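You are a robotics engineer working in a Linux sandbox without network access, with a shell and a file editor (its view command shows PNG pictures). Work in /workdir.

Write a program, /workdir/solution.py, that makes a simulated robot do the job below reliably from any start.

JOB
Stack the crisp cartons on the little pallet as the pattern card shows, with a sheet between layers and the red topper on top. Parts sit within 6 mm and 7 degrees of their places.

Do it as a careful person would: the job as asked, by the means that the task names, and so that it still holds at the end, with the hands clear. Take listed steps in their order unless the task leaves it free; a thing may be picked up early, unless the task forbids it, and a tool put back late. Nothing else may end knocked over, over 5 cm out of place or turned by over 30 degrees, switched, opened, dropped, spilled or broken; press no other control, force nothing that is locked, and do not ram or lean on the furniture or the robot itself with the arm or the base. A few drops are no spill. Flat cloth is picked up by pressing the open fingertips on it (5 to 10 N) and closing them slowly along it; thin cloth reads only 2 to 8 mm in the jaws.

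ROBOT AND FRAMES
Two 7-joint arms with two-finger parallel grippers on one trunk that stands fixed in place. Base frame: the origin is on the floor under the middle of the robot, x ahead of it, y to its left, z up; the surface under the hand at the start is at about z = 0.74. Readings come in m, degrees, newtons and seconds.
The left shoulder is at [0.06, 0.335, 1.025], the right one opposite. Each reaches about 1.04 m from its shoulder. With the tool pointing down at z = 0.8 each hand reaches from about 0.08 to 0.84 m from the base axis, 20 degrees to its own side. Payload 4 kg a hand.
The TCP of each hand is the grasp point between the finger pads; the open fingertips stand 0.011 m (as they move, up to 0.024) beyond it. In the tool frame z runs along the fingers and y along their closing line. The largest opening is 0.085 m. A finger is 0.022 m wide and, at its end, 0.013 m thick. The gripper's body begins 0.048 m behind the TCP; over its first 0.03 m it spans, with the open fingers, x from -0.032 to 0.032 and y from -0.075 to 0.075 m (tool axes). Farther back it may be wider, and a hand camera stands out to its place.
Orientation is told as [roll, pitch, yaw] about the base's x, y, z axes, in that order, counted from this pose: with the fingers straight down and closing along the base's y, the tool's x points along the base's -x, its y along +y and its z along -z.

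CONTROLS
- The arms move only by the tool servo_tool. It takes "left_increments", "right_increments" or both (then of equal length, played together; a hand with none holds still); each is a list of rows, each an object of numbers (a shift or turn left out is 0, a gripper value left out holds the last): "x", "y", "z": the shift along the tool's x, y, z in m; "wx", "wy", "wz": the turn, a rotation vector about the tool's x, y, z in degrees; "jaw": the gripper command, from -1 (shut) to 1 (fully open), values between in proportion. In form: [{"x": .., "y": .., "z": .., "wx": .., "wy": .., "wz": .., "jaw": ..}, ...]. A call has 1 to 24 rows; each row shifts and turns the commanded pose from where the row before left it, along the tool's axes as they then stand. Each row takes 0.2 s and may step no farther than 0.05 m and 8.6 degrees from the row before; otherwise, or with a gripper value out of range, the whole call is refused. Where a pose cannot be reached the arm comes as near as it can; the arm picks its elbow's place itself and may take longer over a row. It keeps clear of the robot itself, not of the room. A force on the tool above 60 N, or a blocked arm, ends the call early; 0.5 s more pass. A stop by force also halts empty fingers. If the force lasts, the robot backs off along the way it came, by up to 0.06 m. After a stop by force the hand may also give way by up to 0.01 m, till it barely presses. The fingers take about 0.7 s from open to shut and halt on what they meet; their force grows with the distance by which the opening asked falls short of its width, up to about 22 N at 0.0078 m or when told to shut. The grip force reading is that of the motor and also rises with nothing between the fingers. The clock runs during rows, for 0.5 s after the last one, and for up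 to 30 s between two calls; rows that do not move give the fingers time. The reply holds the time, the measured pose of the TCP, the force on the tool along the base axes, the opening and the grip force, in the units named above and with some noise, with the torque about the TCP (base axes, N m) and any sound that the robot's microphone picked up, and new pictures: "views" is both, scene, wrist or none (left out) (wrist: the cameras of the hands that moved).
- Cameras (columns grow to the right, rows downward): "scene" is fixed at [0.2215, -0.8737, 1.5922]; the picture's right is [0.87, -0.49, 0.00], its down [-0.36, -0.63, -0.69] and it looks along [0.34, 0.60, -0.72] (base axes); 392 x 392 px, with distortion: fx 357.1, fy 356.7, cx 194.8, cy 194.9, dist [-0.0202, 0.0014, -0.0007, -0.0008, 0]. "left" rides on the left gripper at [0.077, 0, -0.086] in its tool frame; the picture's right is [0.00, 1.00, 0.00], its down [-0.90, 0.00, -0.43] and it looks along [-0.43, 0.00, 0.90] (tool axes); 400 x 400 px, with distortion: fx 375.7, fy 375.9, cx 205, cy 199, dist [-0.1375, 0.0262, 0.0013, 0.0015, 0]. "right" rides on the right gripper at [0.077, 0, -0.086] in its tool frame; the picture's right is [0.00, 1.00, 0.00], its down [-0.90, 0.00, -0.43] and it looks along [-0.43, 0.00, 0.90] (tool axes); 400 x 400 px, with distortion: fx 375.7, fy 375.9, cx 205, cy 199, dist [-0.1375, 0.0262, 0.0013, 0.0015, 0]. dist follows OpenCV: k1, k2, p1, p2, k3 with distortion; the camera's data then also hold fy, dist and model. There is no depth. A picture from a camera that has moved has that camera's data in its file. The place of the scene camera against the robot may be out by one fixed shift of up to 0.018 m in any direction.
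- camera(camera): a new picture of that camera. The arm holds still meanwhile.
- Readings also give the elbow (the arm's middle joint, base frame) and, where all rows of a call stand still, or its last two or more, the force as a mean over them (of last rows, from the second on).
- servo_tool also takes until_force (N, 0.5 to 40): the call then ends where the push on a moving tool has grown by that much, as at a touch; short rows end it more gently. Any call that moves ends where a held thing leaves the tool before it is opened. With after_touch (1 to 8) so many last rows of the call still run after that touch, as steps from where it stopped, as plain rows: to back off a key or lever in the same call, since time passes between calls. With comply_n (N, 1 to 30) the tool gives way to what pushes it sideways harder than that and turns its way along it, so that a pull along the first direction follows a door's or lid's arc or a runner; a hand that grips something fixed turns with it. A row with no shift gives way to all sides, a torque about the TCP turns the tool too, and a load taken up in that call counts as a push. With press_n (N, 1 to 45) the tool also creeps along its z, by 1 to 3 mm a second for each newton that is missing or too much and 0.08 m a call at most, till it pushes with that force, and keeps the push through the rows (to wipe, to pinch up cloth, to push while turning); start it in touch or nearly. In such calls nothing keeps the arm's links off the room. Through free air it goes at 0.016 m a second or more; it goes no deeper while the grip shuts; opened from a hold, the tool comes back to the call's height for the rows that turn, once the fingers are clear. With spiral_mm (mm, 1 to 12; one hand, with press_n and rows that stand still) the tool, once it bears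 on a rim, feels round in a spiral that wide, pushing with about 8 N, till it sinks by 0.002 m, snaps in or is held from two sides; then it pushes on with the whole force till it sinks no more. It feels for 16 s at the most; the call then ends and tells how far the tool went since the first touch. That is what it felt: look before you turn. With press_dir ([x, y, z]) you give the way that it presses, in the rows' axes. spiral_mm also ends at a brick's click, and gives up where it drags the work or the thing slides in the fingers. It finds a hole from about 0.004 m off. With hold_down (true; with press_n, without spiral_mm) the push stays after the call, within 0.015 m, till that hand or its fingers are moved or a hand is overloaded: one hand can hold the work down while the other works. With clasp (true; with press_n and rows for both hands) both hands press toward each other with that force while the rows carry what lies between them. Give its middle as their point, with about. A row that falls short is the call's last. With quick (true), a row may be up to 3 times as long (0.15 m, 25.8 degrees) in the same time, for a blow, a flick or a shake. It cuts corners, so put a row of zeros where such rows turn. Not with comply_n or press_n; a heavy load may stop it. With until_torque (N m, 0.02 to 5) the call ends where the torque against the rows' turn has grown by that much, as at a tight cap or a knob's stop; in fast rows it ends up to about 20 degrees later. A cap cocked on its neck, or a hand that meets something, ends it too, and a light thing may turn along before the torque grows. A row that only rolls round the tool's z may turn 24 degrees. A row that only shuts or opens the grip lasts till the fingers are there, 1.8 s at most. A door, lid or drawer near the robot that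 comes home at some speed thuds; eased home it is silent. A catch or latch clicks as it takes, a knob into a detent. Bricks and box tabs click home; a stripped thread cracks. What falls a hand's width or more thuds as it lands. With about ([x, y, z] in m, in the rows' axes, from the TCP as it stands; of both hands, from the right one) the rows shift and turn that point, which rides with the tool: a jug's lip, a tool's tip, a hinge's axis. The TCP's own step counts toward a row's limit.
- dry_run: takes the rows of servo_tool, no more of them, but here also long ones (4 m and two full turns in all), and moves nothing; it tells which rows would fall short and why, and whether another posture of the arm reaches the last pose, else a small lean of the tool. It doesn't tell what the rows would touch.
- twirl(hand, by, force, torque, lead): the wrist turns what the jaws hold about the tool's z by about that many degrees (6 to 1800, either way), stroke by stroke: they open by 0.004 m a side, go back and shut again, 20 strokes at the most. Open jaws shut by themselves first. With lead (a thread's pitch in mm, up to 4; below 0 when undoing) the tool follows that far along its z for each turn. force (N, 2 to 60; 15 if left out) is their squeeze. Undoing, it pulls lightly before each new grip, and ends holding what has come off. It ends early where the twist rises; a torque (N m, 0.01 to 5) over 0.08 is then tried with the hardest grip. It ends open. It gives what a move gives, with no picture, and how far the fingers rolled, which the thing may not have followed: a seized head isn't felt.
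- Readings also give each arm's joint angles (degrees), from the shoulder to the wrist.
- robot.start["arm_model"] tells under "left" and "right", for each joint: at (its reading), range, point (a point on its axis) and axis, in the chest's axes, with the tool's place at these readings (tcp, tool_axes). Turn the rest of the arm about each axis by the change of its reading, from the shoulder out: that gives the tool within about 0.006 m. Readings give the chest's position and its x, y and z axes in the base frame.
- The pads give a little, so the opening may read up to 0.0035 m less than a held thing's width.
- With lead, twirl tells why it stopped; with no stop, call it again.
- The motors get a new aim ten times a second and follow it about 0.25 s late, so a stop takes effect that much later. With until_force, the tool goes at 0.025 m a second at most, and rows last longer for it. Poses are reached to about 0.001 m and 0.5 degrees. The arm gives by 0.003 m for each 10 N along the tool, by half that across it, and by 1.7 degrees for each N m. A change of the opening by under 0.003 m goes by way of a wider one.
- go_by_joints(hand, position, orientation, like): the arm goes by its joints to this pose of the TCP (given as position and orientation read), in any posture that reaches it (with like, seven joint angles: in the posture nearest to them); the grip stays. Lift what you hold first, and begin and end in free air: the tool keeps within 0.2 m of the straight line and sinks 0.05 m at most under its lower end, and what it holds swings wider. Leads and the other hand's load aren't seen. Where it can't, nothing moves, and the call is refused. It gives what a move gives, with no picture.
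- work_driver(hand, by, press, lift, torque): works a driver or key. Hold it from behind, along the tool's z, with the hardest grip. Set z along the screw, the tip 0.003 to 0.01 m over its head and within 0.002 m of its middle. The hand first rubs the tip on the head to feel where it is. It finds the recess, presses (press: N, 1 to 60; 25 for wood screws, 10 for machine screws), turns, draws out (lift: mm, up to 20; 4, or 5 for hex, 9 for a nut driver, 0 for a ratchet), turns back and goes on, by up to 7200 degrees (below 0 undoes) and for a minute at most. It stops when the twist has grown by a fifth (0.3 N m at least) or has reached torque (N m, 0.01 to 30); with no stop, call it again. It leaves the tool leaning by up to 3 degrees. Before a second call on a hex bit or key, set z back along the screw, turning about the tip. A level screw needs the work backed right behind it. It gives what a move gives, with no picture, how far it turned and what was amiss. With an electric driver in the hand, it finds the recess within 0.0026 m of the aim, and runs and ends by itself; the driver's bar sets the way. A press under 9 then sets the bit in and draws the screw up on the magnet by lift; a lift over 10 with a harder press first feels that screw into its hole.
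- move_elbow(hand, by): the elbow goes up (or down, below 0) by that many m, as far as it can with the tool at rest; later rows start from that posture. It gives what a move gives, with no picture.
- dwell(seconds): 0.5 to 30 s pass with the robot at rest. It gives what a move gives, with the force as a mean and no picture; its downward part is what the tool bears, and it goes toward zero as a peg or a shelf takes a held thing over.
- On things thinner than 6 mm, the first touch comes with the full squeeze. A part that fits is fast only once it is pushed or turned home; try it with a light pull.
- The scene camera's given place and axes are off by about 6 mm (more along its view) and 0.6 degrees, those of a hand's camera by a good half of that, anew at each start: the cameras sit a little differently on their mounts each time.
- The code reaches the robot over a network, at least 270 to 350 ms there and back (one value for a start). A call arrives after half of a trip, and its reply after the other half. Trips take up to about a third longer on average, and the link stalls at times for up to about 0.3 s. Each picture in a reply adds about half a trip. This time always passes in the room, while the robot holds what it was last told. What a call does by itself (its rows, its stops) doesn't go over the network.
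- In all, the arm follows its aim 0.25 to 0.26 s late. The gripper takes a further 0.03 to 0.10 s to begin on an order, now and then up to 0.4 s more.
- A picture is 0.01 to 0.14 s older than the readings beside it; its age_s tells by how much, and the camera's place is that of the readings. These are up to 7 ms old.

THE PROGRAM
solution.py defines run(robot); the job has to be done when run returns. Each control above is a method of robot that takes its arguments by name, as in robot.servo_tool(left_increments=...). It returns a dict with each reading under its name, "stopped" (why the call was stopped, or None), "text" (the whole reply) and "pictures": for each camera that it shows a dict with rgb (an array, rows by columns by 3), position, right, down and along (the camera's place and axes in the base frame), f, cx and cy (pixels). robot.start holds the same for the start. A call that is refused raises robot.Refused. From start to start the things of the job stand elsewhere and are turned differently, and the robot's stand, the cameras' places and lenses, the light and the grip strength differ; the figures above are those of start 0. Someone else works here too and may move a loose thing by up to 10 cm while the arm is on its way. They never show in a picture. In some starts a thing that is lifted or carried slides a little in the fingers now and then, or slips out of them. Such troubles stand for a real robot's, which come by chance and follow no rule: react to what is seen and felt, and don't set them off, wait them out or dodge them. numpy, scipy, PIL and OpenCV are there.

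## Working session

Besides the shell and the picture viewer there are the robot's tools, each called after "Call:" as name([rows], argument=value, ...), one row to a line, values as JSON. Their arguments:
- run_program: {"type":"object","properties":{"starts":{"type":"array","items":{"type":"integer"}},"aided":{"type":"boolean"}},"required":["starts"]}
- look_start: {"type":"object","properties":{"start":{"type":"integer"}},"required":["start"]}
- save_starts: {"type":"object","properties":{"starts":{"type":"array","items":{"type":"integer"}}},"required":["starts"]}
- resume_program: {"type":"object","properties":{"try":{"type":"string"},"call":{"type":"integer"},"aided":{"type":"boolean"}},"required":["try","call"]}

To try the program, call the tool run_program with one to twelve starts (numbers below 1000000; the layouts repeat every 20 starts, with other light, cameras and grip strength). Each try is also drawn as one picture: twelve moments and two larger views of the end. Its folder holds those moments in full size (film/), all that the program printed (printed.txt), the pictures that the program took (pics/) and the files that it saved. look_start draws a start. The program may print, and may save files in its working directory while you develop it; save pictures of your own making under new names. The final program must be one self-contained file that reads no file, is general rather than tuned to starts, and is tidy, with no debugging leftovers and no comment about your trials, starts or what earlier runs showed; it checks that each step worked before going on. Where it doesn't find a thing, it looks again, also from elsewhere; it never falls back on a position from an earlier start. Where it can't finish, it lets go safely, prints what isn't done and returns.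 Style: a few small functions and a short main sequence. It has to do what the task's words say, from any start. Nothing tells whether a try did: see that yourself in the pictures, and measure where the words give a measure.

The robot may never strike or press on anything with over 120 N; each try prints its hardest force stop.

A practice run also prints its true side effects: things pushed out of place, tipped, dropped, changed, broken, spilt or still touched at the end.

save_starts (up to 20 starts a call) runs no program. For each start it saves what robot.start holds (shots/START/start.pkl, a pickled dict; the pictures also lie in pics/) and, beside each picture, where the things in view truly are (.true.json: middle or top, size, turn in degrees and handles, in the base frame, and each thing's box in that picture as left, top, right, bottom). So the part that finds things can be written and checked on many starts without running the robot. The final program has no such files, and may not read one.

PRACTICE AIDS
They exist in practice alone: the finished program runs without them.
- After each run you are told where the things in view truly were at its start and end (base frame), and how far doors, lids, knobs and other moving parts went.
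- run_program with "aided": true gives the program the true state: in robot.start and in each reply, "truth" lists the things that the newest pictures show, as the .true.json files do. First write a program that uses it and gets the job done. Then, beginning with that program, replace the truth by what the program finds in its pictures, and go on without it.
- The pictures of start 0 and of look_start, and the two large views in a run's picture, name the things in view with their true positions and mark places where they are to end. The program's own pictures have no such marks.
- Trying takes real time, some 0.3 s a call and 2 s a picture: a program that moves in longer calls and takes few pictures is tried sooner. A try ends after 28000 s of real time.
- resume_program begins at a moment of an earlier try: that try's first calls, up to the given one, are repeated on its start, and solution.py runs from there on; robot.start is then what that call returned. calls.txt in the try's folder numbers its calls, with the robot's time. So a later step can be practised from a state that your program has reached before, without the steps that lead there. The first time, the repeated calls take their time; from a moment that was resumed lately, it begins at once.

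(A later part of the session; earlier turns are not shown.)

Call:
run_program(starts=[840,842,844,845,847,849,851,852,853,856,857,859], aided=true)

```text
start 840: the program ran to its end; ended at 1588 s after 678 calls; force stops 0; side effects: none; picture: runs/040_start840/film.png
truly, at the start (base frame, m): orange crisp carton middle [0.377, 0.033, 0.773], turned -95.0 degrees; orange crisp carton middle [0.486, -0.341, 0.773], turned -89.0 degrees; orange crisp carton middle [0.542, 0.16, 0.773], turned -88.0 degrees; orange crisp carton middle [0.683, 0.047, 0.773], turned -87.0 degrees; tier sheet middle [0.615, -0.18, 0.825], turned -90.0 degrees; green crisp carton middle [0.395, 0.206, 0.773], turned -101.0 degrees; green crisp carton middle [0.561, 0.021, 0.773], turned -85.0 degrees; green crisp carton middle [0.373, -0.51, 0.773], turned -92.0 degrees; green crisp carton middle [0.638, 0.196, 0.773], turned -89.0 degrees; tier sheet middle [0.675, -0.14, 0.825], turned -90.0 degrees; blue crisp carton middle [0.466, 0.03, 0.773], turned -110.0 degrees; blue crisp carton middle [0.391, -0.324, 0.773], turned 116.0 degrees; blue crisp carton middle [0.473, 0.17, 0.773], turned -90.0 degrees; blue crisp carton middle [0.474, -0.504, 0.773], turned -91.0 degrees; display topper middle [0.633, -0.383, 0.775], turned -15.0 degrees; display pallet middle [0.47, -0.16, 0.756], turned -90.0 degrees
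truly, at the end (base frame, m): orange crisp carton middle [0.525, -0.131, 0.805], turned 90.0 degrees; orange crisp carton middle [0.415, -0.187, 0.805], turned 90.0 degrees; orange crisp carton middle [0.498, -0.214, 0.805], turned -180.0 degrees; orange crisp carton middle [0.442, -0.104, 0.805], turned 180.0 degrees; tier sheet middle [0.468, -0.16, 0.839], turned -180.0 degrees; green crisp carton middle [0.498, -0.104, 0.874], turned -180.0 degrees; green crisp carton middle [0.442, -0.214, 0.874], turned 180.0 degrees; green crisp carton middle [0.524, -0.187, 0.874], turned 90.0 degrees; green crisp carton middle [0.416, -0.132, 0.874], turned -90.0 degrees; tier sheet middle [0.473, -0.159, 0.908], turned -89.0 degrees; blue crisp carton middle [0.525, -0.131, 0.943], turned -90.0 degrees; blue crisp carton middle [0.416, -0.187, 0.943], turned -90.0 degrees; blue crisp carton middle [0.442, -0.105, 0.943], turned 0.0 degrees; display topper middle [0.471, -0.159, 0.993], turned 90.0 degrees
[53 179s]   !! test drop in row 7
[54 183s] Mishap: the orange part left the fingers
[371 876s]   !! test drop in row 4
[372 880s]   !! right None thud [0.5994, -0.1998, 1.0891] 0.0001
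[372 880s] Mishap: the sheet part left the fingers
[611 1400s]   !! test drop in row 9
[612 1405s]   !! right None thud [0.5861, -0.287, 1.0914] 0.0079
[612 1405s] Mishap: the topper part left the fingers
[677 1583s] The stack is complete.
[678 1588s] end, real 2084

start 842: the program ran to its end; ended at 1483 s after 632 calls; force stops 0; side effects: none; picture: runs/040_start842/film.png
truly, at the start (base frame, m): orange crisp carton middle [0.387, 0.147, 0.773], turned -86.0 degrees; orange crisp carton middle [0.464, -0.266, 0.773], turned -99.0 degrees; orange crisp carton middle [0.558, 0.264, 0.773], turned -91.0 degrees; orange crisp carton middle [0.688, 0.111, 0.773], turned -99.0 degrees; tier sheet middle [0.615, -0.08, 0.825], turned -90.0 degrees; green crisp carton middle [0.382, 0.296, 0.773], turned -96.0 degrees; green crisp carton middle [0.597, 0.116, 0.773], turned -109.0 degrees; green crisp carton middle [0.37, -0.414, 0.773], turned -88.0 degrees; green crisp carton middle [0.664, 0.269, 0.773], turned -62.0 degrees; tier sheet middle [0.675, -0.04, 0.825], turned -90.0 degrees; blue crisp carton middle [0.473, 0.124, 0.773], turned -81.0 degrees; blue crisp carton middle [0.371, -0.253, 0.773], turned -88.0 degrees; blue crisp carton middle [0.464, 0.335, 0.773], turned -103.0 degrees; blue crisp carton middle [0.475, -0.418, 0.773], turned -80.0 degrees; display topper middle [0.642, -0.31, 0.775], turned -62.0 degrees; display pallet middle [0.47, -0.06, 0.756], turned -90.0 degrees
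truly, at the end (base frame, m): orange crisp carton middle [0.415, -0.088, 0.805], turned -90.0 degrees; orange crisp carton middle [0.443, -0.005, 0.805], turned -179.0 degrees; orange crisp carton middle [0.524, -0.032, 0.805], turned -90.0 degrees; orange crisp carton middle [0.498, -0.114, 0.805], turned -180.0 degrees; tier sheet middle [0.473, -0.06, 0.839], turned -180.0 degrees; green crisp carton middle [0.496, -0.005, 0.874], turned 0.0 degrees; green crisp carton middle [0.442, -0.114, 0.874], turned 0.0 degrees; green crisp carton middle [0.525, -0.087, 0.874], turned 90.0 degrees; green crisp carton middle [0.415, -0.032, 0.874], turned -90.0 degrees; tier sheet middle [0.47, -0.06, 0.908], turned 0.0 degrees; blue crisp carton middle [0.442, -0.006, 0.943], turned 180.0 degrees; blue crisp carton middle [0.497, -0.115, 0.943], turned 180.0 degrees; blue crisp carton middle [0.414, -0.087, 0.943], turned 90.0 degrees; blue crisp carton middle [0.525, -0.033, 0.943], turned 90.0 degrees; display topper middle [0.471, -0.06, 0.993], turned 90.0 degrees
[131 331s]   !! test drop in row 3
[132 334s]   !! left None thud [0.6879, 0.1253, 1.0147] 0.0468
[132 334s] Mishap: the orange part left the fingers
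[205 518s]   !! test drop in row 8
[206 522s] Mishap: the sheet part left the fingers
[570 1318s]   !! test drop in row 4
[571 1322s]   !! right None thud [0.631, -0.2784, 1.0425] 0.0083
[571 1322s] Mishap: the topper part left the fingers
[631 1478s] The stack is complete.
[632 1483s] end, real 2021

start 844: the program ran to its end; ended at 1483 s after 641 calls; force stops 0; side effects: none; picture: runs/040_start844/film.png
truly, at the start (base frame, m): orange crisp carton middle [0.299, 0.028, 0.773], turned -89.0 degrees; orange crisp carton middle [0.378, -0.357, 0.773], turned -78.0 degrees; orange crisp carton middle [0.454, 0.161, 0.773], turned -73.0 degrees; orange crisp carton middle [0.564, 0.024, 0.773], turned -82.0 degrees; tier sheet middle [0.515, -0.18, 0.825], turned -90.0 degrees; green crisp carton middle [0.279, 0.202, 0.773], turned -88.0 degrees; green crisp carton middle [0.48, 0.017, 0.773], turned -92.0 degrees; green crisp carton middle [0.286, -0.504, 0.773], turned -102.0 degrees; green crisp carton middle [0.567, 0.205, 0.773], turned -74.0 degrees; tier sheet middle [0.575, -0.14, 0.825], turned -90.0 degrees; blue crisp carton middle [0.385, 0.014, 0.773], turned -85.0 degrees; blue crisp carton middle [0.282, -0.352, 0.773], turned -72.0 degrees; blue crisp carton middle [0.366, 0.206, 0.773], turned -81.0 degrees; blue crisp carton middle [0.378, -0.485, 0.773], turned -88.0 degrees; display topper middle [0.529, -0.465, 0.775], turned -95.0 degrees; display pallet middle [0.37, -0.16, 0.756], turned -90.0 degrees
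truly, at the end (base frame, m): orange crisp carton middle [0.424, -0.132, 0.805], turned -90.0 degrees; orange crisp carton middle [0.343, -0.105, 0.805], turned 0.0 degrees; orange crisp carton middle [0.397, -0.214, 0.805], turned 0.0 degrees; orange crisp carton middle [0.316, -0.187, 0.805], turned -90.0 degrees; tier sheet middle [0.371, -0.161, 0.839], turned 180.0 degrees; green crisp carton middle [0.397, -0.104, 0.874], turned 180.0 degrees; green crisp carton middle [0.425, -0.186, 0.874], turned -90.0 degrees; green crisp carton middle [0.343, -0.215, 0.874], turned 0.0 degrees; green crisp carton middle [0.315, -0.132, 0.874], turned -90.0 degrees; tier sheet middle [0.37, -0.161, 0.908], turned 180.0 degrees; blue crisp carton middle [0.315, -0.187, 0.943], turned -90.0 degrees; blue crisp carton middle [0.425, -0.132, 0.943], turned 90.0 degrees; blue crisp carton middle [0.398, -0.214, 0.943], turned -180.0 degrees; blue crisp carton middle [0.342, -0.105, 0.943], turned 0.0 degrees; display topper middle [0.37, -0.158, 0.993], turned 90.0 degrees; blue taster pack middle [0.37, 0.88, 0.756], turned 1.0 degrees
[53 186s]   !! test drop in row 12
[54 191s] Mishap: the orange part left the fingers
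[230 581s]   !! test drop in row 1
[231 584s]   !! right None thud [0.4817, -0.2048, 1.0781] 0.0001
[231 584s] Mishap: the sheet part left the fingers
[571 1311s]   !! test drop in row 3
[572 1315s] Mishap: the topper part left the fingers
[640 1478s] The stack is complete.
[641 1483s] end, real 2126

start 845: the program ran to its end; ended at 1345 s after 583 calls; force stops 0; side effects: none; picture: runs/040_start845/film.png
truly, at the start (base frame, m): orange crisp carton middle [0.286, 0.044, 0.773], turned -90.0 degrees; orange crisp carton middle [0.376, -0.365, 0.773], turned -99.0 degrees; orange crisp carton middle [0.458, 0.167, 0.773], turned -89.0 degrees; orange crisp carton middle [0.548, 0.021, 0.773], turned -74.0 degrees; tier sheet middle [0.515, -0.18, 0.825], turned -90.0 degrees; green crisp carton middle [0.266, 0.167, 0.773], turned -92.0 degrees; green crisp carton middle [0.455, 0.036, 0.773], turned -92.0 degrees; green crisp carton middle [0.298, -0.51, 0.773], turned -84.0 degrees; green crisp carton middle [0.576, 0.158, 0.773], turned -122.0 degrees; tier sheet middle [0.575, -0.14, 0.825], turned -90.0 degrees; blue crisp carton middle [0.365, 0.034, 0.773], turned -87.0 degrees; blue crisp carton middle [0.285, -0.379, 0.773], turned -77.0 degrees; blue crisp carton middle [0.365, 0.184, 0.773], turned -83.0 degrees; blue crisp carton middle [0.386, -0.489, 0.773], turned -94.0 degrees; display topper middle [0.57, -0.395, 0.775], turned -82.0 degrees; display pallet middle [0.37, -0.16, 0.756], turned -90.0 degrees
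truly, at the end (base frame, m): orange crisp carton middle [0.397, -0.214, 0.805], turned 180.0 degrees; orange crisp carton middle [0.342, -0.105, 0.805], turned -180.0 degrees; orange crisp carton middle [0.424, -0.132, 0.805], turned -90.0 degrees; orange crisp carton middle [0.315, -0.188, 0.805], turned -90.0 degrees; tier sheet middle [0.373, -0.161, 0.839], turned 180.0 degrees; green crisp carton middle [0.398, -0.105, 0.874], turned 180.0 degrees; green crisp carton middle [0.343, -0.215, 0.874], turned 180.0 degrees; green crisp carton middle [0.425, -0.188, 0.874], turned 90.0 degrees; green crisp carton middle [0.314, -0.133, 0.874], turned 90.0 degrees; tier sheet middle [0.371, -0.161, 0.908], turned -180.0 degrees; blue crisp carton middle [0.425, -0.132, 0.943], turned 90.0 degrees; blue crisp carton middle [0.398, -0.214, 0.943], turned -180.0 degrees; blue crisp carton middle [0.314, -0.188, 0.943], turned 90.0 degrees; display topper middle [0.37, -0.161, 0.993], turned 90.0 degrees; blue taster pack middle [0.37, 0.88, 0.756], turned 1.0 degrees
[164 400s]   !! right stopped in row 6 (right hand): the held thing left the tool; the commanded pose is now the measured one None [0.5037, -0.197, 1.
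[164 400s] Mishap: the sheet part left the fingers
[164 400s]   !! test drop in row 2
[165 403s] Mishap: the hand doesn't reach its way
[490 1118s]   !! right stopped in row 14 (right hand): the held thing left the tool; the commanded pose is now the measured one thud [0.4232, -0.0354,
[490 1118s] Mishap: the blue part left the fingers
[582 1340s] The stack is complete.
[583 1344s] end, real 1687

start 847: the program ran to its end; ended at 1570 s after 637 calls; force stops 0; side effects: none; picture: runs/040_start847/film.png
truly, at the start (base frame, m): orange crisp carton middle [0.327, -0.024, 0.773], turned -95.0 degrees; orange crisp carton middle [0.416, -0.395, 0.773], turned -96.0 degrees; orange crisp carton middle [0.513, 0.126, 0.773], turned -79.0 degrees; orange crisp carton middle [0.622, -0.008, 0.773], turned -85.0 degrees; tier sheet middle [0.565, -0.23, 0.825], turned -90.0 degrees; green crisp carton middle [0.327, 0.106, 0.773], turned -137.0 degrees; green crisp carton middle [0.523, -0.011, 0.773], turned 112.0 degrees; green crisp carton middle [0.349, -0.551, 0.773], turned -95.0 degrees; green crisp carton middle [0.622, 0.158, 0.773], turned -67.0 degrees; tier sheet middle [0.625, -0.19, 0.825], turned -90.0 degrees; blue crisp carton middle [0.424, -0.023, 0.773], turned -96.0 degrees; blue crisp carton middle [0.33, -0.4, 0.773], turned -80.0 degrees; blue crisp carton middle [0.427, 0.136, 0.773], turned -93.0 degrees; blue crisp carton middle [0.432, -0.522, 0.773], turned -84.0 degrees; display topper middle [0.578, -0.489, 0.775], turned -82.0 degrees; display pallet middle [0.42, -0.21, 0.756], turned -90.0 degrees
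truly, at the end (base frame, m): orange crisp carton middle [0.474, -0.182, 0.805], turned -90.0 degrees; orange crisp carton middle [0.365, -0.237, 0.805], turned 90.0 degrees; orange crisp carton middle [0.392, -0.155, 0.805], turned 0.0 degrees; orange crisp carton middle [0.448, -0.264, 0.805], turned 0.0 degrees; tier sheet middle [0.418, -0.211, 0.839], turned -180.0 degrees; green crisp carton middle [0.448, -0.155, 0.874], turned -180.0 degrees; green crisp carton middle [0.394, -0.264, 0.874], turned 0.0 degrees; green crisp carton middle [0.474, -0.236, 0.874], turned 90.0 degrees; green crisp carton middle [0.365, -0.183, 0.874], turned -90.0 degrees; tier sheet middle [0.422, -0.21, 0.908], turned 90.0 degrees; blue crisp carton middle [0.474, -0.181, 0.943], turned -90.0 degrees; blue crisp carton middle [0.392, -0.155, 0.943], turned 0.0 degrees; blue crisp carton middle [0.365, -0.237, 0.943], turned -90.0 degrees; blue crisp carton middle [0.447, -0.265, 0.943], turned -180.0 degrees; display topper middle [0.42, -0.21, 0.993], turned 90.0 degrees; blue taster pack middle [0.42, 0.83, 0.756], turned 1.0 degrees
[127 328s]   !! test drop in row 14
[128 334s] Mishap: the orange part left the fingers
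[395 988s]   !! test drop in row 4
[396 991s]   !! right None thud [0.5489, -0.2493, 1.0892] 0.0
[396 991s] Mishap: the sheet part left the fingers
[547 1359s] Mishap: the fingers landed on something at the blue part
[636 1565s] The stack is complete.
[637 1570s] end, real 2163

start 849: the program ran to its end; ended at 1501 s after 520 calls; force stops 0; side effects: none; picture: runs/040_start849/film.png
truly, at the start (base frame, m): orange crisp carton middle [0.342, 0.074, 0.773], turned -97.0 degrees; orange crisp carton middle [0.415, -0.287, 0.773], turned -90.0 degrees; orange crisp carton middle [0.494, 0.258, 0.773], turned -94.0 degrees; orange crisp carton middle [0.631, 0.091, 0.773], turned -79.0 degrees; tier sheet middle [0.565, -0.13, 0.825], turned -90.0 degrees; green crisp carton middle [0.348, 0.256, 0.773], turned -87.0 degrees; green crisp carton middle [0.5, 0.099, 0.773], turned -93.0 degrees; green crisp carton middle [0.323, -0.487, 0.773], turned -102.0 degrees; green crisp carton middle [0.604, 0.266, 0.773], turned -14.0 degrees; tier sheet middle [0.625, -0.09, 0.825], turned -90.0 degrees; blue crisp carton middle [0.423, 0.08, 0.773], turned -89.0 degrees; blue crisp carton middle [0.318, -0.289, 0.773], turned -96.0 degrees; blue crisp carton middle [0.423, 0.22, 0.773], turned -90.0 degrees; blue crisp carton middle [0.425, -0.473, 0.773], turned -85.0 degrees; display topper middle [0.583, -0.371, 0.775], turned 19.0 degrees; display pallet middle [0.42, -0.11, 0.756], turned -90.0 degrees
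truly, at the end (base frame, m): orange crisp carton middle [0.473, -0.083, 0.805], turned -90.0 degrees; orange crisp carton middle [0.392, -0.055, 0.805], turned -180.0 degrees; orange crisp carton middle [0.447, -0.163, 0.805], turned 0.0 degrees; orange crisp carton middle [0.365, -0.137, 0.805], turned 90.0 degrees; tier sheet middle [0.421, -0.109, 0.839], turned -180.0 degrees; green crisp carton middle [0.447, -0.055, 0.874], turned 0.0 degrees; green crisp carton middle [0.365, -0.083, 0.874], turned -90.0 degrees; green crisp carton middle [0.475, -0.137, 0.874], turned 90.0 degrees; green crisp carton middle [0.392, -0.164, 0.874], turned 0.0 degrees; tier sheet middle [0.584, -0.151, 0.781], turned -90.0 degrees; blue crisp carton middle [0.423, 0.08, 0.773], turned -89.0 degrees; blue crisp carton middle [0.318, -0.289, 0.773], turned -96.0 degrees; blue crisp carton middle [0.423, 0.22, 0.773], turned -90.0 degrees; blue crisp carton middle [0.425, -0.473, 0.773], turned -85.0 degrees; display topper middle [0.583, -0.371, 0.775], turned 19.0 degrees
[313 724s]   !! test drop in row 0
[314 726s]   !! right None thud [0.5409, -0.1516, 1.1095] 0.0003
[314 726s] Mishap: the sheet part left the fingers
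[349 850s] Mishap: no way was found to bring a sheet part
[383 969s] Mishap: no way was found to bring a sheet part
[417 1094s] Mishap: no way was found to bring a sheet part
[451 1214s] Mishap: no way was found to bring a sheet part
[485 1344s] Mishap: no way was found to bring a sheet part
[519 1471s] Mishap: no way was found to bring a sheet part
[519 1471s] Not done, because development cap: the levels sheet, blue, topper
[520 1501s] end, real 1959

start 851: the program ran to its end; ended at 1408 s after 614 calls; force stops 0; side effects: none; picture: runs/040_start851/film.png
truly, at the start (base frame, m): orange crisp carton middle [0.386, 0.013, 0.773], turned -108.0 degrees; orange crisp carton middle [0.472, -0.354, 0.773], turned -106.0 degrees; orange crisp carton middle [0.558, 0.177, 0.773], turned -84.0 degrees; orange crisp carton middle [0.644, 0.023, 0.773], turned -101.0 degrees; tier sheet middle [0.615, -0.18, 0.825], turned -90.0 degrees; green crisp carton middle [0.384, 0.16, 0.773], turned -86.0 degrees; green crisp carton middle [0.563, 0.037, 0.773], turned -96.0 degrees; green crisp carton middle [0.4, -0.543, 0.773], turned -94.0 degrees; green crisp carton middle [0.674, 0.157, 0.773], turned -88.0 degrees; tier sheet middle [0.675, -0.14, 0.825], turned -90.0 degrees; blue crisp carton middle [0.476, 0.018, 0.773], turned -98.0 degrees; blue crisp carton middle [0.379, -0.334, 0.773], turned -93.0 degrees; blue crisp carton middle [0.477, 0.189, 0.773], turned -79.0 degrees; blue crisp carton middle [0.476, -0.536, 0.773], turned -91.0 degrees; display topper middle [0.626, -0.397, 0.775], turned -85.0 degrees; display pallet middle [0.47, -0.16, 0.756], turned -90.0 degrees
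truly, at the end (base frame, m): orange crisp carton middle [0.442, -0.105, 0.805], turned -180.0 degrees; orange crisp carton middle [0.415, -0.188, 0.805], turned -90.0 degrees; orange crisp carton middle [0.497, -0.215, 0.805], turned 1.0 degrees; green crisp carton middle [0.443, -0.215, 0.874], turned 180.0 degrees; green crisp carton middle [0.525, -0.188, 0.874], turned -90.0 degrees; green crisp carton middle [0.415, -0.132, 0.874], turned -90.0 degrees; tier sheet middle [0.47, -0.161, 0.908], turned 180.0 degrees; blue crisp carton middle [0.525, -0.132, 0.943], turned -90.0 degrees; blue crisp carton middle [0.497, -0.215, 0.943], turned 0.0 degrees; blue crisp carton middle [0.442, -0.105, 0.943], turned 0.0 degrees; blue crisp carton middle [0.415, -0.189, 0.943], turned 90.0 degrees; display topper middle [0.469, -0.16, 0.993], turned 90.0 degrees; blue taster pack middle [0.47, 0.88, 0.756], turned 1.0 degrees
[75 221s]   !! test drop in row 5
[76 225s]   !! left None thud [0.5859, -0.0287, 1.0161] 0.0469
[76 225s] Mishap: the orange part left the fingers
[222 551s]   !! test drop in row 2
[223 554s]   !! right None thud [0.5719, -0.2093, 1.0641] 0.0002
[223 554s] Mishap: the sheet part left the fingers
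[613 1404s] The stack is complete.
[614 1408s] end, real 1941

start 852: the program ran to its end; ended at 1532 s after 579 calls; force stops 0; side effects: none; picture: runs/040_start852/film.png
truly, at the start (base frame, m): orange crisp carton middle [0.282, 0.028, 0.773], turned -72.0 degrees; orange crisp carton middle [0.378, -0.361, 0.773], turned -83.0 degrees; orange crisp carton middle [0.44, 0.19, 0.773], turned -91.0 degrees; orange crisp carton middle [0.577, 0.043, 0.773], turned 20.0 degrees; tier sheet middle [0.515, -0.18, 0.825], turned -90.0 degrees; green crisp carton middle [0.27, 0.171, 0.773], turned -85.0 degrees; green crisp carton middle [0.462, 0.005, 0.773], turned -72.0 degrees; green crisp carton middle [0.29, -0.506, 0.773], turned -75.0 degrees; green crisp carton middle [0.567, 0.148, 0.773], turned 7.0 degrees; tier sheet middle [0.575, -0.14, 0.825], turned -90.0 degrees; blue crisp carton middle [0.371, 0.035, 0.773], turned -83.0 degrees; blue crisp carton middle [0.274, -0.361, 0.773], turned -100.0 degrees; blue crisp carton middle [0.36, 0.202, 0.773], turned -101.0 degrees; blue crisp carton middle [0.378, -0.495, 0.773], turned -93.0 degrees; display topper middle [0.543, -0.412, 0.775], turned -122.0 degrees; display pallet middle [0.37, -0.16, 0.756], turned -90.0 degrees
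truly, at the end (base frame, m): orange crisp carton middle [0.316, -0.187, 0.805], turned -90.0 degrees; orange crisp carton middle [0.343, -0.105, 0.805], turned 0.0 degrees; orange crisp carton middle [0.425, -0.132, 0.805], turned -90.0 degrees; orange crisp carton middle [0.398, -0.214, 0.805], turned 0.0 degrees; tier sheet middle [0.37, -0.162, 0.839], turned 180.0 degrees; green crisp carton middle [0.424, -0.187, 0.874], turned -91.0 degrees; green crisp carton middle [0.397, -0.104, 0.874], turned 0.0 degrees; green crisp carton middle [0.342, -0.214, 0.874], turned 0.0 degrees; green crisp carton middle [0.315, -0.133, 0.874], turned -90.0 degrees; tier sheet middle [0.542, -0.273, 0.777], turned -135.0 degrees; blue crisp carton middle [0.371, 0.035, 0.773], turned -83.0 degrees; blue crisp carton middle [0.274, -0.361, 0.773], turned -100.0 degrees; blue crisp carton middle [0.36, 0.202, 0.773], turned -101.0 degrees; blue crisp carton middle [0.378, -0.495, 0.773], turned -93.0 degrees; display topper middle [0.545, -0.414, 0.775], turned -123.0 degrees; leaflet middle [0.787, -0.557, 0.873], turned -90.0 degrees
[108 284s]   !! test drop in row 12
[109 289s] Mishap: the orange part left the fingers
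[232 574s]   !! right stopped in row 6 (right hand): the held thing left the tool; the commanded pose is now the measured one None [0.5002, -0.1965, 1
[232 574s] Mishap: the sheet part left the fingers
[440 1029s]   !! test drop in row 6
[441 1032s] Mishap: the sheet part left the fingers
[476 1153s] Mishap: no way was found to bring a sheet part
[510 1275s] Mishap: no way was found to bring a sheet part
[544 1393s] Mishap: no way was found to bring a sheet part
[578 1508s] Mishap: no way was found to bring a sheet part
[578 1508s] Not done, because development cap: the levels sheet, blue, topper
[579 1532s] end, real 2119

start 853: the program ran to its end; ended at 1453 s after 610 calls; force stops 0; side effects: none; picture: runs/040_start853/film.png
truly, at the start (base frame, m): orange crisp carton middle [0.381, 0.097, 0.773], turned -97.0 degrees; orange crisp carton middle [0.471, -0.283, 0.773], turned -89.0 degrees; orange crisp carton middle [0.563, 0.217, 0.773], turned -94.0 degrees; orange crisp carton middle [0.629, 0.077, 0.773], turned -93.0 degrees; tier sheet middle [0.615, -0.13, 0.825], turned -90.0 degrees; green crisp carton middle [0.373, 0.256, 0.773], turned -84.0 degrees; green crisp carton middle [0.552, 0.069, 0.773], turned -89.0 degrees; green crisp carton middle [0.387, -0.392, 0.773], turned -93.0 degrees; green crisp carton middle [0.655, 0.209, 0.773], turned -93.0 degrees; tier sheet middle [0.675, -0.09, 0.825], turned -90.0 degrees; blue crisp carton middle [0.472, 0.098, 0.773], turned -82.0 degrees; blue crisp carton middle [0.374, -0.295, 0.773], turned -176.0 degrees; blue crisp carton middle [0.472, 0.253, 0.773], turned -88.0 degrees; blue crisp carton middle [0.483, -0.434, 0.773], turned -90.0 degrees; display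 topper middle [0.618, -0.343, 0.775], turned -88.0 degrees; display pallet middle [0.47, -0.11, 0.756], turned -90.0 degrees
truly, at the end (base frame, m): orange crisp carton middle [0.497, -0.163, 0.805], turned 1.0 degrees; orange crisp carton middle [0.415, -0.136, 0.805], turned -90.0 degrees; green crisp carton middle [0.442, -0.165, 0.874], turned -180.0 degrees; green crisp carton middle [0.525, -0.137, 0.874], turned 90.0 degrees; green crisp carton middle [0.415, -0.082, 0.874], turned -90.0 degrees; tier sheet middle [0.468, -0.11, 0.908], turned 180.0 degrees; blue crisp carton middle [0.496, -0.165, 0.943], turned 180.0 degrees; blue crisp carton middle [0.415, -0.137, 0.943], turned -90.0 degrees; blue crisp carton middle [0.442, -0.055, 0.943], turned 0.0 degrees; blue crisp carton middle [0.525, -0.082, 0.943], turned 90.0 degrees; display topper middle [0.471, -0.108, 0.993], turned 90.0 degrees
[208 512s]   !! test drop in row 10
[209 517s] Mishap: the green part left the fingers
[369 884s]   !! test drop in row 1
[370 887s]   !! right None thud [0.5802, -0.1545, 1.107] 0.0001
[370 887s] Mishap: the sheet part left the fingers
[609 1448s] The stack is complete.
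[610 1453s] end, real 1952

start 856: the program ran to its end; ended at 1491 s after 625 calls; force stops 0; side effects: none; picture: runs/040_start856/film.png
truly, at the start (base frame, m): orange crisp carton middle [0.377, 0.033, 0.773], turned -90.0 degrees; orange crisp carton middle [0.475, -0.351, 0.773], turned -83.0 degrees; orange crisp carton middle [0.554, 0.185, 0.773], turned -92.0 degrees; orange crisp carton middle [0.662, 0.047, 0.773], turned -153.0 degrees; tier sheet middle [0.615, -0.18, 0.825], turned -90.0 degrees; green crisp carton middle [0.394, 0.216, 0.773], turned 85.0 degrees; green crisp carton middle [0.554, 0.059, 0.773], turned -84.0 degrees; green crisp carton middle [0.386, -0.537, 0.773], turned -65.0 degrees; green crisp carton middle [0.671, 0.194, 0.773], turned -73.0 degrees; tier sheet middle [0.675, -0.14, 0.825], turned -90.0 degrees; blue crisp carton middle [0.444, 0.032, 0.773], turned -91.0 degrees; blue crisp carton middle [0.389, -0.385, 0.773], turned -86.0 degrees; blue crisp carton middle [0.475, 0.209, 0.773], turned -99.0 degrees; blue crisp carton middle [0.482, -0.518, 0.773], turned -86.0 degrees; display topper middle [0.628, -0.445, 0.775], turned -88.0 degrees; display pallet middle [0.47, -0.16, 0.756], turned -90.0 degrees
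truly, at the end (base frame, m): orange crisp carton middle [0.498, -0.213, 0.805], turned -180.0 degrees; orange crisp carton middle [0.524, -0.132, 0.805], turned 90.0 degrees; orange crisp carton middle [0.443, -0.106, 0.805], turned 0.0 degrees; orange crisp carton middle [0.416, -0.186, 0.805], turned 90.0 degrees; tier sheet middle [0.47, -0.159, 0.839], turned -180.0 degrees; green crisp carton middle [0.497, -0.105, 0.874], turned 0.0 degrees; green crisp carton middle [0.443, -0.215, 0.874], turned 180.0 degrees; green crisp carton middle [0.525, -0.187, 0.874], turned 90.0 degrees; green crisp carton middle [0.415, -0.132, 0.874], turned -90.0 degrees; tier sheet middle [0.471, -0.162, 0.908], turned -179.0 degrees; blue crisp carton middle [0.524, -0.132, 0.943], turned -90.0 degrees; blue crisp carton middle [0.415, -0.187, 0.943], turned 91.0 degrees; blue crisp carton middle [0.443, -0.106, 0.943], turned 0.0 degrees; display topper middle [0.47, -0.16, 0.993], turned 90.0 degrees
[103 280s]   !! test drop in row 14
[104 286s]   !! left None thud [0.4571, -0.1619, 0.9495] 0.0463
[104 286s] Mishap: the orange part left the fingers
[351 838s]   !! test drop in row 5
[352 842s]   !! right None thud [0.6007, -0.1992, 1.0883] 0.0001
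[352 842s] Mishap: the sheet part left the fingers
[556 1313s]   !! test drop in row 5
[557 1317s]   !! right None thud [0.6169, -0.399, 1.0181] 0.008
[557 1317s] Mishap: the topper part left the fingers
[624 1486s] The stack is complete.
[625 1491s] end, real 1930

start 857: the program ran to its end; ended at 1519 s after 642 calls; force stops 0; side effects: none; picture: runs/040_start857/film.png
truly, at the start (base frame, m): orange crisp carton middle [0.268, 0.032, 0.773], turned -96.0 degrees; orange crisp carton middle [0.382, -0.341, 0.773], turned -101.0 degrees; orange crisp carton middle [0.452, 0.191, 0.773], turned -97.0 degrees; orange crisp carton middle [0.551, 0.017, 0.773], turned 134.0 degrees; tier sheet middle [0.515, -0.18, 0.825], turned -90.0 degrees; green crisp carton middle [0.292, 0.161, 0.773], turned -77.0 degrees; green crisp carton middle [0.45, 0.02, 0.773], turned -86.0 degrees; green crisp carton middle [0.291, -0.5, 0.773], turned -96.0 degrees; green crisp carton middle [0.55, 0.144, 0.773], turned -86.0 degrees; tier sheet middle [0.575, -0.14, 0.825], turned -90.0 degrees; blue crisp carton middle [0.345, 0.03, 0.773], turned -93.0 degrees; blue crisp carton middle [0.301, -0.36, 0.773], turned -89.0 degrees; blue crisp carton middle [0.378, 0.172, 0.773], turned -90.0 degrees; blue crisp carton middle [0.377, -0.5, 0.773], turned -83.0 degrees; display topper middle [0.537, -0.397, 0.775], turned -93.0 degrees; display pallet middle [0.37, -0.16, 0.756], turned -90.0 degrees
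truly, at the end (base frame, m): orange crisp carton middle [0.398, -0.214, 0.805], turned -180.0 degrees; orange crisp carton middle [0.342, -0.104, 0.805], turned -180.0 degrees; orange crisp carton middle [0.315, -0.187, 0.805], turned -90.0 degrees; orange crisp carton middle [0.425, -0.132, 0.805], turned 90.0 degrees; tier sheet middle [0.368, -0.16, 0.839], turned -180.0 degrees; green crisp carton middle [0.398, -0.105, 0.874], turned -180.0 degrees; green crisp carton middle [0.424, -0.187, 0.874], turned -90.0 degrees; green crisp carton middle [0.343, -0.215, 0.874], turned 0.0 degrees; green crisp carton middle [0.314, -0.132, 0.874], turned -90.0 degrees; tier sheet middle [0.369, -0.161, 0.908], turned -180.0 degrees; blue crisp carton middle [0.342, -0.105, 0.943], turned 180.0 degrees; blue crisp carton middle [0.424, -0.132, 0.943], turned 90.0 degrees; blue crisp carton middle [0.315, -0.187, 0.943], turned -90.0 degrees; display topper middle [0.37, -0.16, 0.993], turned 90.0 degrees
[303 667s]   !! test drop in row 9
[304 672s] Mishap: the green part left the fingers
[378 873s]   !! test drop in row 0
[379 875s]   !! right None thud [0.4892, -0.2019, 1.1089] 0.0
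[379 875s] Mishap: the sheet part left the fingers
[576 1347s]   !! test drop in row 6
[577 1351s]   !! right None thud [0.5178, -0.3419, 1.0899] 0.0085
[577 1351s] Mishap: the topper part left the fingers
[641 1514s] The stack is complete.
[642 1519s] end, real 2104

start 859: the program ran to its end; ended at 1578 s after 657 calls; force stops 0; side effects: none; picture: runs/040_start859/film.png
truly, at the start (base frame, m): orange crisp carton middle [0.334, -0.068, 0.773], turned -59.0 degrees; orange crisp carton middle [0.416, -0.458, 0.773], turned -88.0 degrees; orange crisp carton middle [0.506, 0.067, 0.773], turned -111.0 degrees; orange crisp carton middle [0.612, -0.066, 0.773], turned -95.0 degrees; tier sheet middle [0.565, -0.28, 0.825], turned -90.0 degrees; green crisp carton middle [0.332, 0.076, 0.773], turned -92.0 degrees; green crisp carton middle [0.511, -0.068, 0.773], turned -102.0 degrees; green crisp carton middle [0.35, -0.609, 0.773], turned -96.0 degrees; green crisp carton middle [0.618, 0.071, 0.773], turned -91.0 degrees; tier sheet middle [0.625, -0.24, 0.825], turned -90.0 degrees; blue crisp carton middle [0.423, -0.07, 0.773], turned -89.0 degrees; blue crisp carton middle [0.317, -0.446, 0.773], turned -91.0 degrees; blue crisp carton middle [0.416, 0.12, 0.773], turned -91.0 degrees; blue crisp carton middle [0.432, -0.607, 0.773], turned -82.0 degrees; display topper middle [0.606, -0.544, 0.775], turned -92.0 degrees; display pallet middle [0.42, -0.26, 0.756], turned -90.0 degrees
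truly, at the end (base frame, m): orange crisp carton middle [0.393, -0.205, 0.805], turned -180.0 degrees; orange crisp carton middle [0.474, -0.23, 0.805], turned 90.0 degrees; orange crisp carton middle [0.448, -0.314, 0.805], turned -180.0 degrees; orange crisp carton middle [0.365, -0.287, 0.805], turned -90.0 degrees; tier sheet middle [0.42, -0.26, 0.839], turned -180.0 degrees; green crisp carton middle [0.448, -0.204, 0.874], turned 180.0 degrees; green crisp carton middle [0.475, -0.286, 0.874], turned -90.0 degrees; green crisp carton middle [0.392, -0.314, 0.874], turned 0.0 degrees; green crisp carton middle [0.365, -0.232, 0.874], turned -90.0 degrees; tier sheet middle [0.421, -0.261, 0.908], turned -180.0 degrees; blue crisp carton middle [0.394, -0.205, 0.943], turned 180.0 degrees; blue crisp carton middle [0.475, -0.231, 0.943], turned 90.0 degrees; blue crisp carton middle [0.447, -0.314, 0.943], turned -180.0 degrees; blue crisp carton middle [0.365, -0.287, 0.943], turned 90.0 degrees; display topper middle [0.42, -0.258, 0.993], turned 90.0 degrees; blue taster pack middle [0.42, 0.78, 0.756], turned 1.0 degrees
[51 176s]   !! test drop in row 8
[52 180s]   !! right None thud [0.4456, -0.3964, 0.9173] 0.0466
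[52 180s] Mishap: the orange part left the fingers
[350 810s]   !! test drop in row 3
[351 814s]   !! right None thud [0.5141, -0.3113, 1.1058] 0.0002
[351 814s] Mishap: the sheet part left the fingers
[550 1281s]   !! test drop in row 3
[551 1284s]   !! right None thud [0.5964, -0.5111, 0.9673] 0.0075
[551 1284s] Mishap: the topper part left the fingers
[596 1416s]   !! right stopped in row 15 (right hand): the held thing left the tool; the commanded pose is now the measured one thud [0.5527, -0.4045,
[596 1416s] Mishap: the topper part left the fingers
[656 1573s] The stack is complete.
[657 1578s] end, real 2008
```

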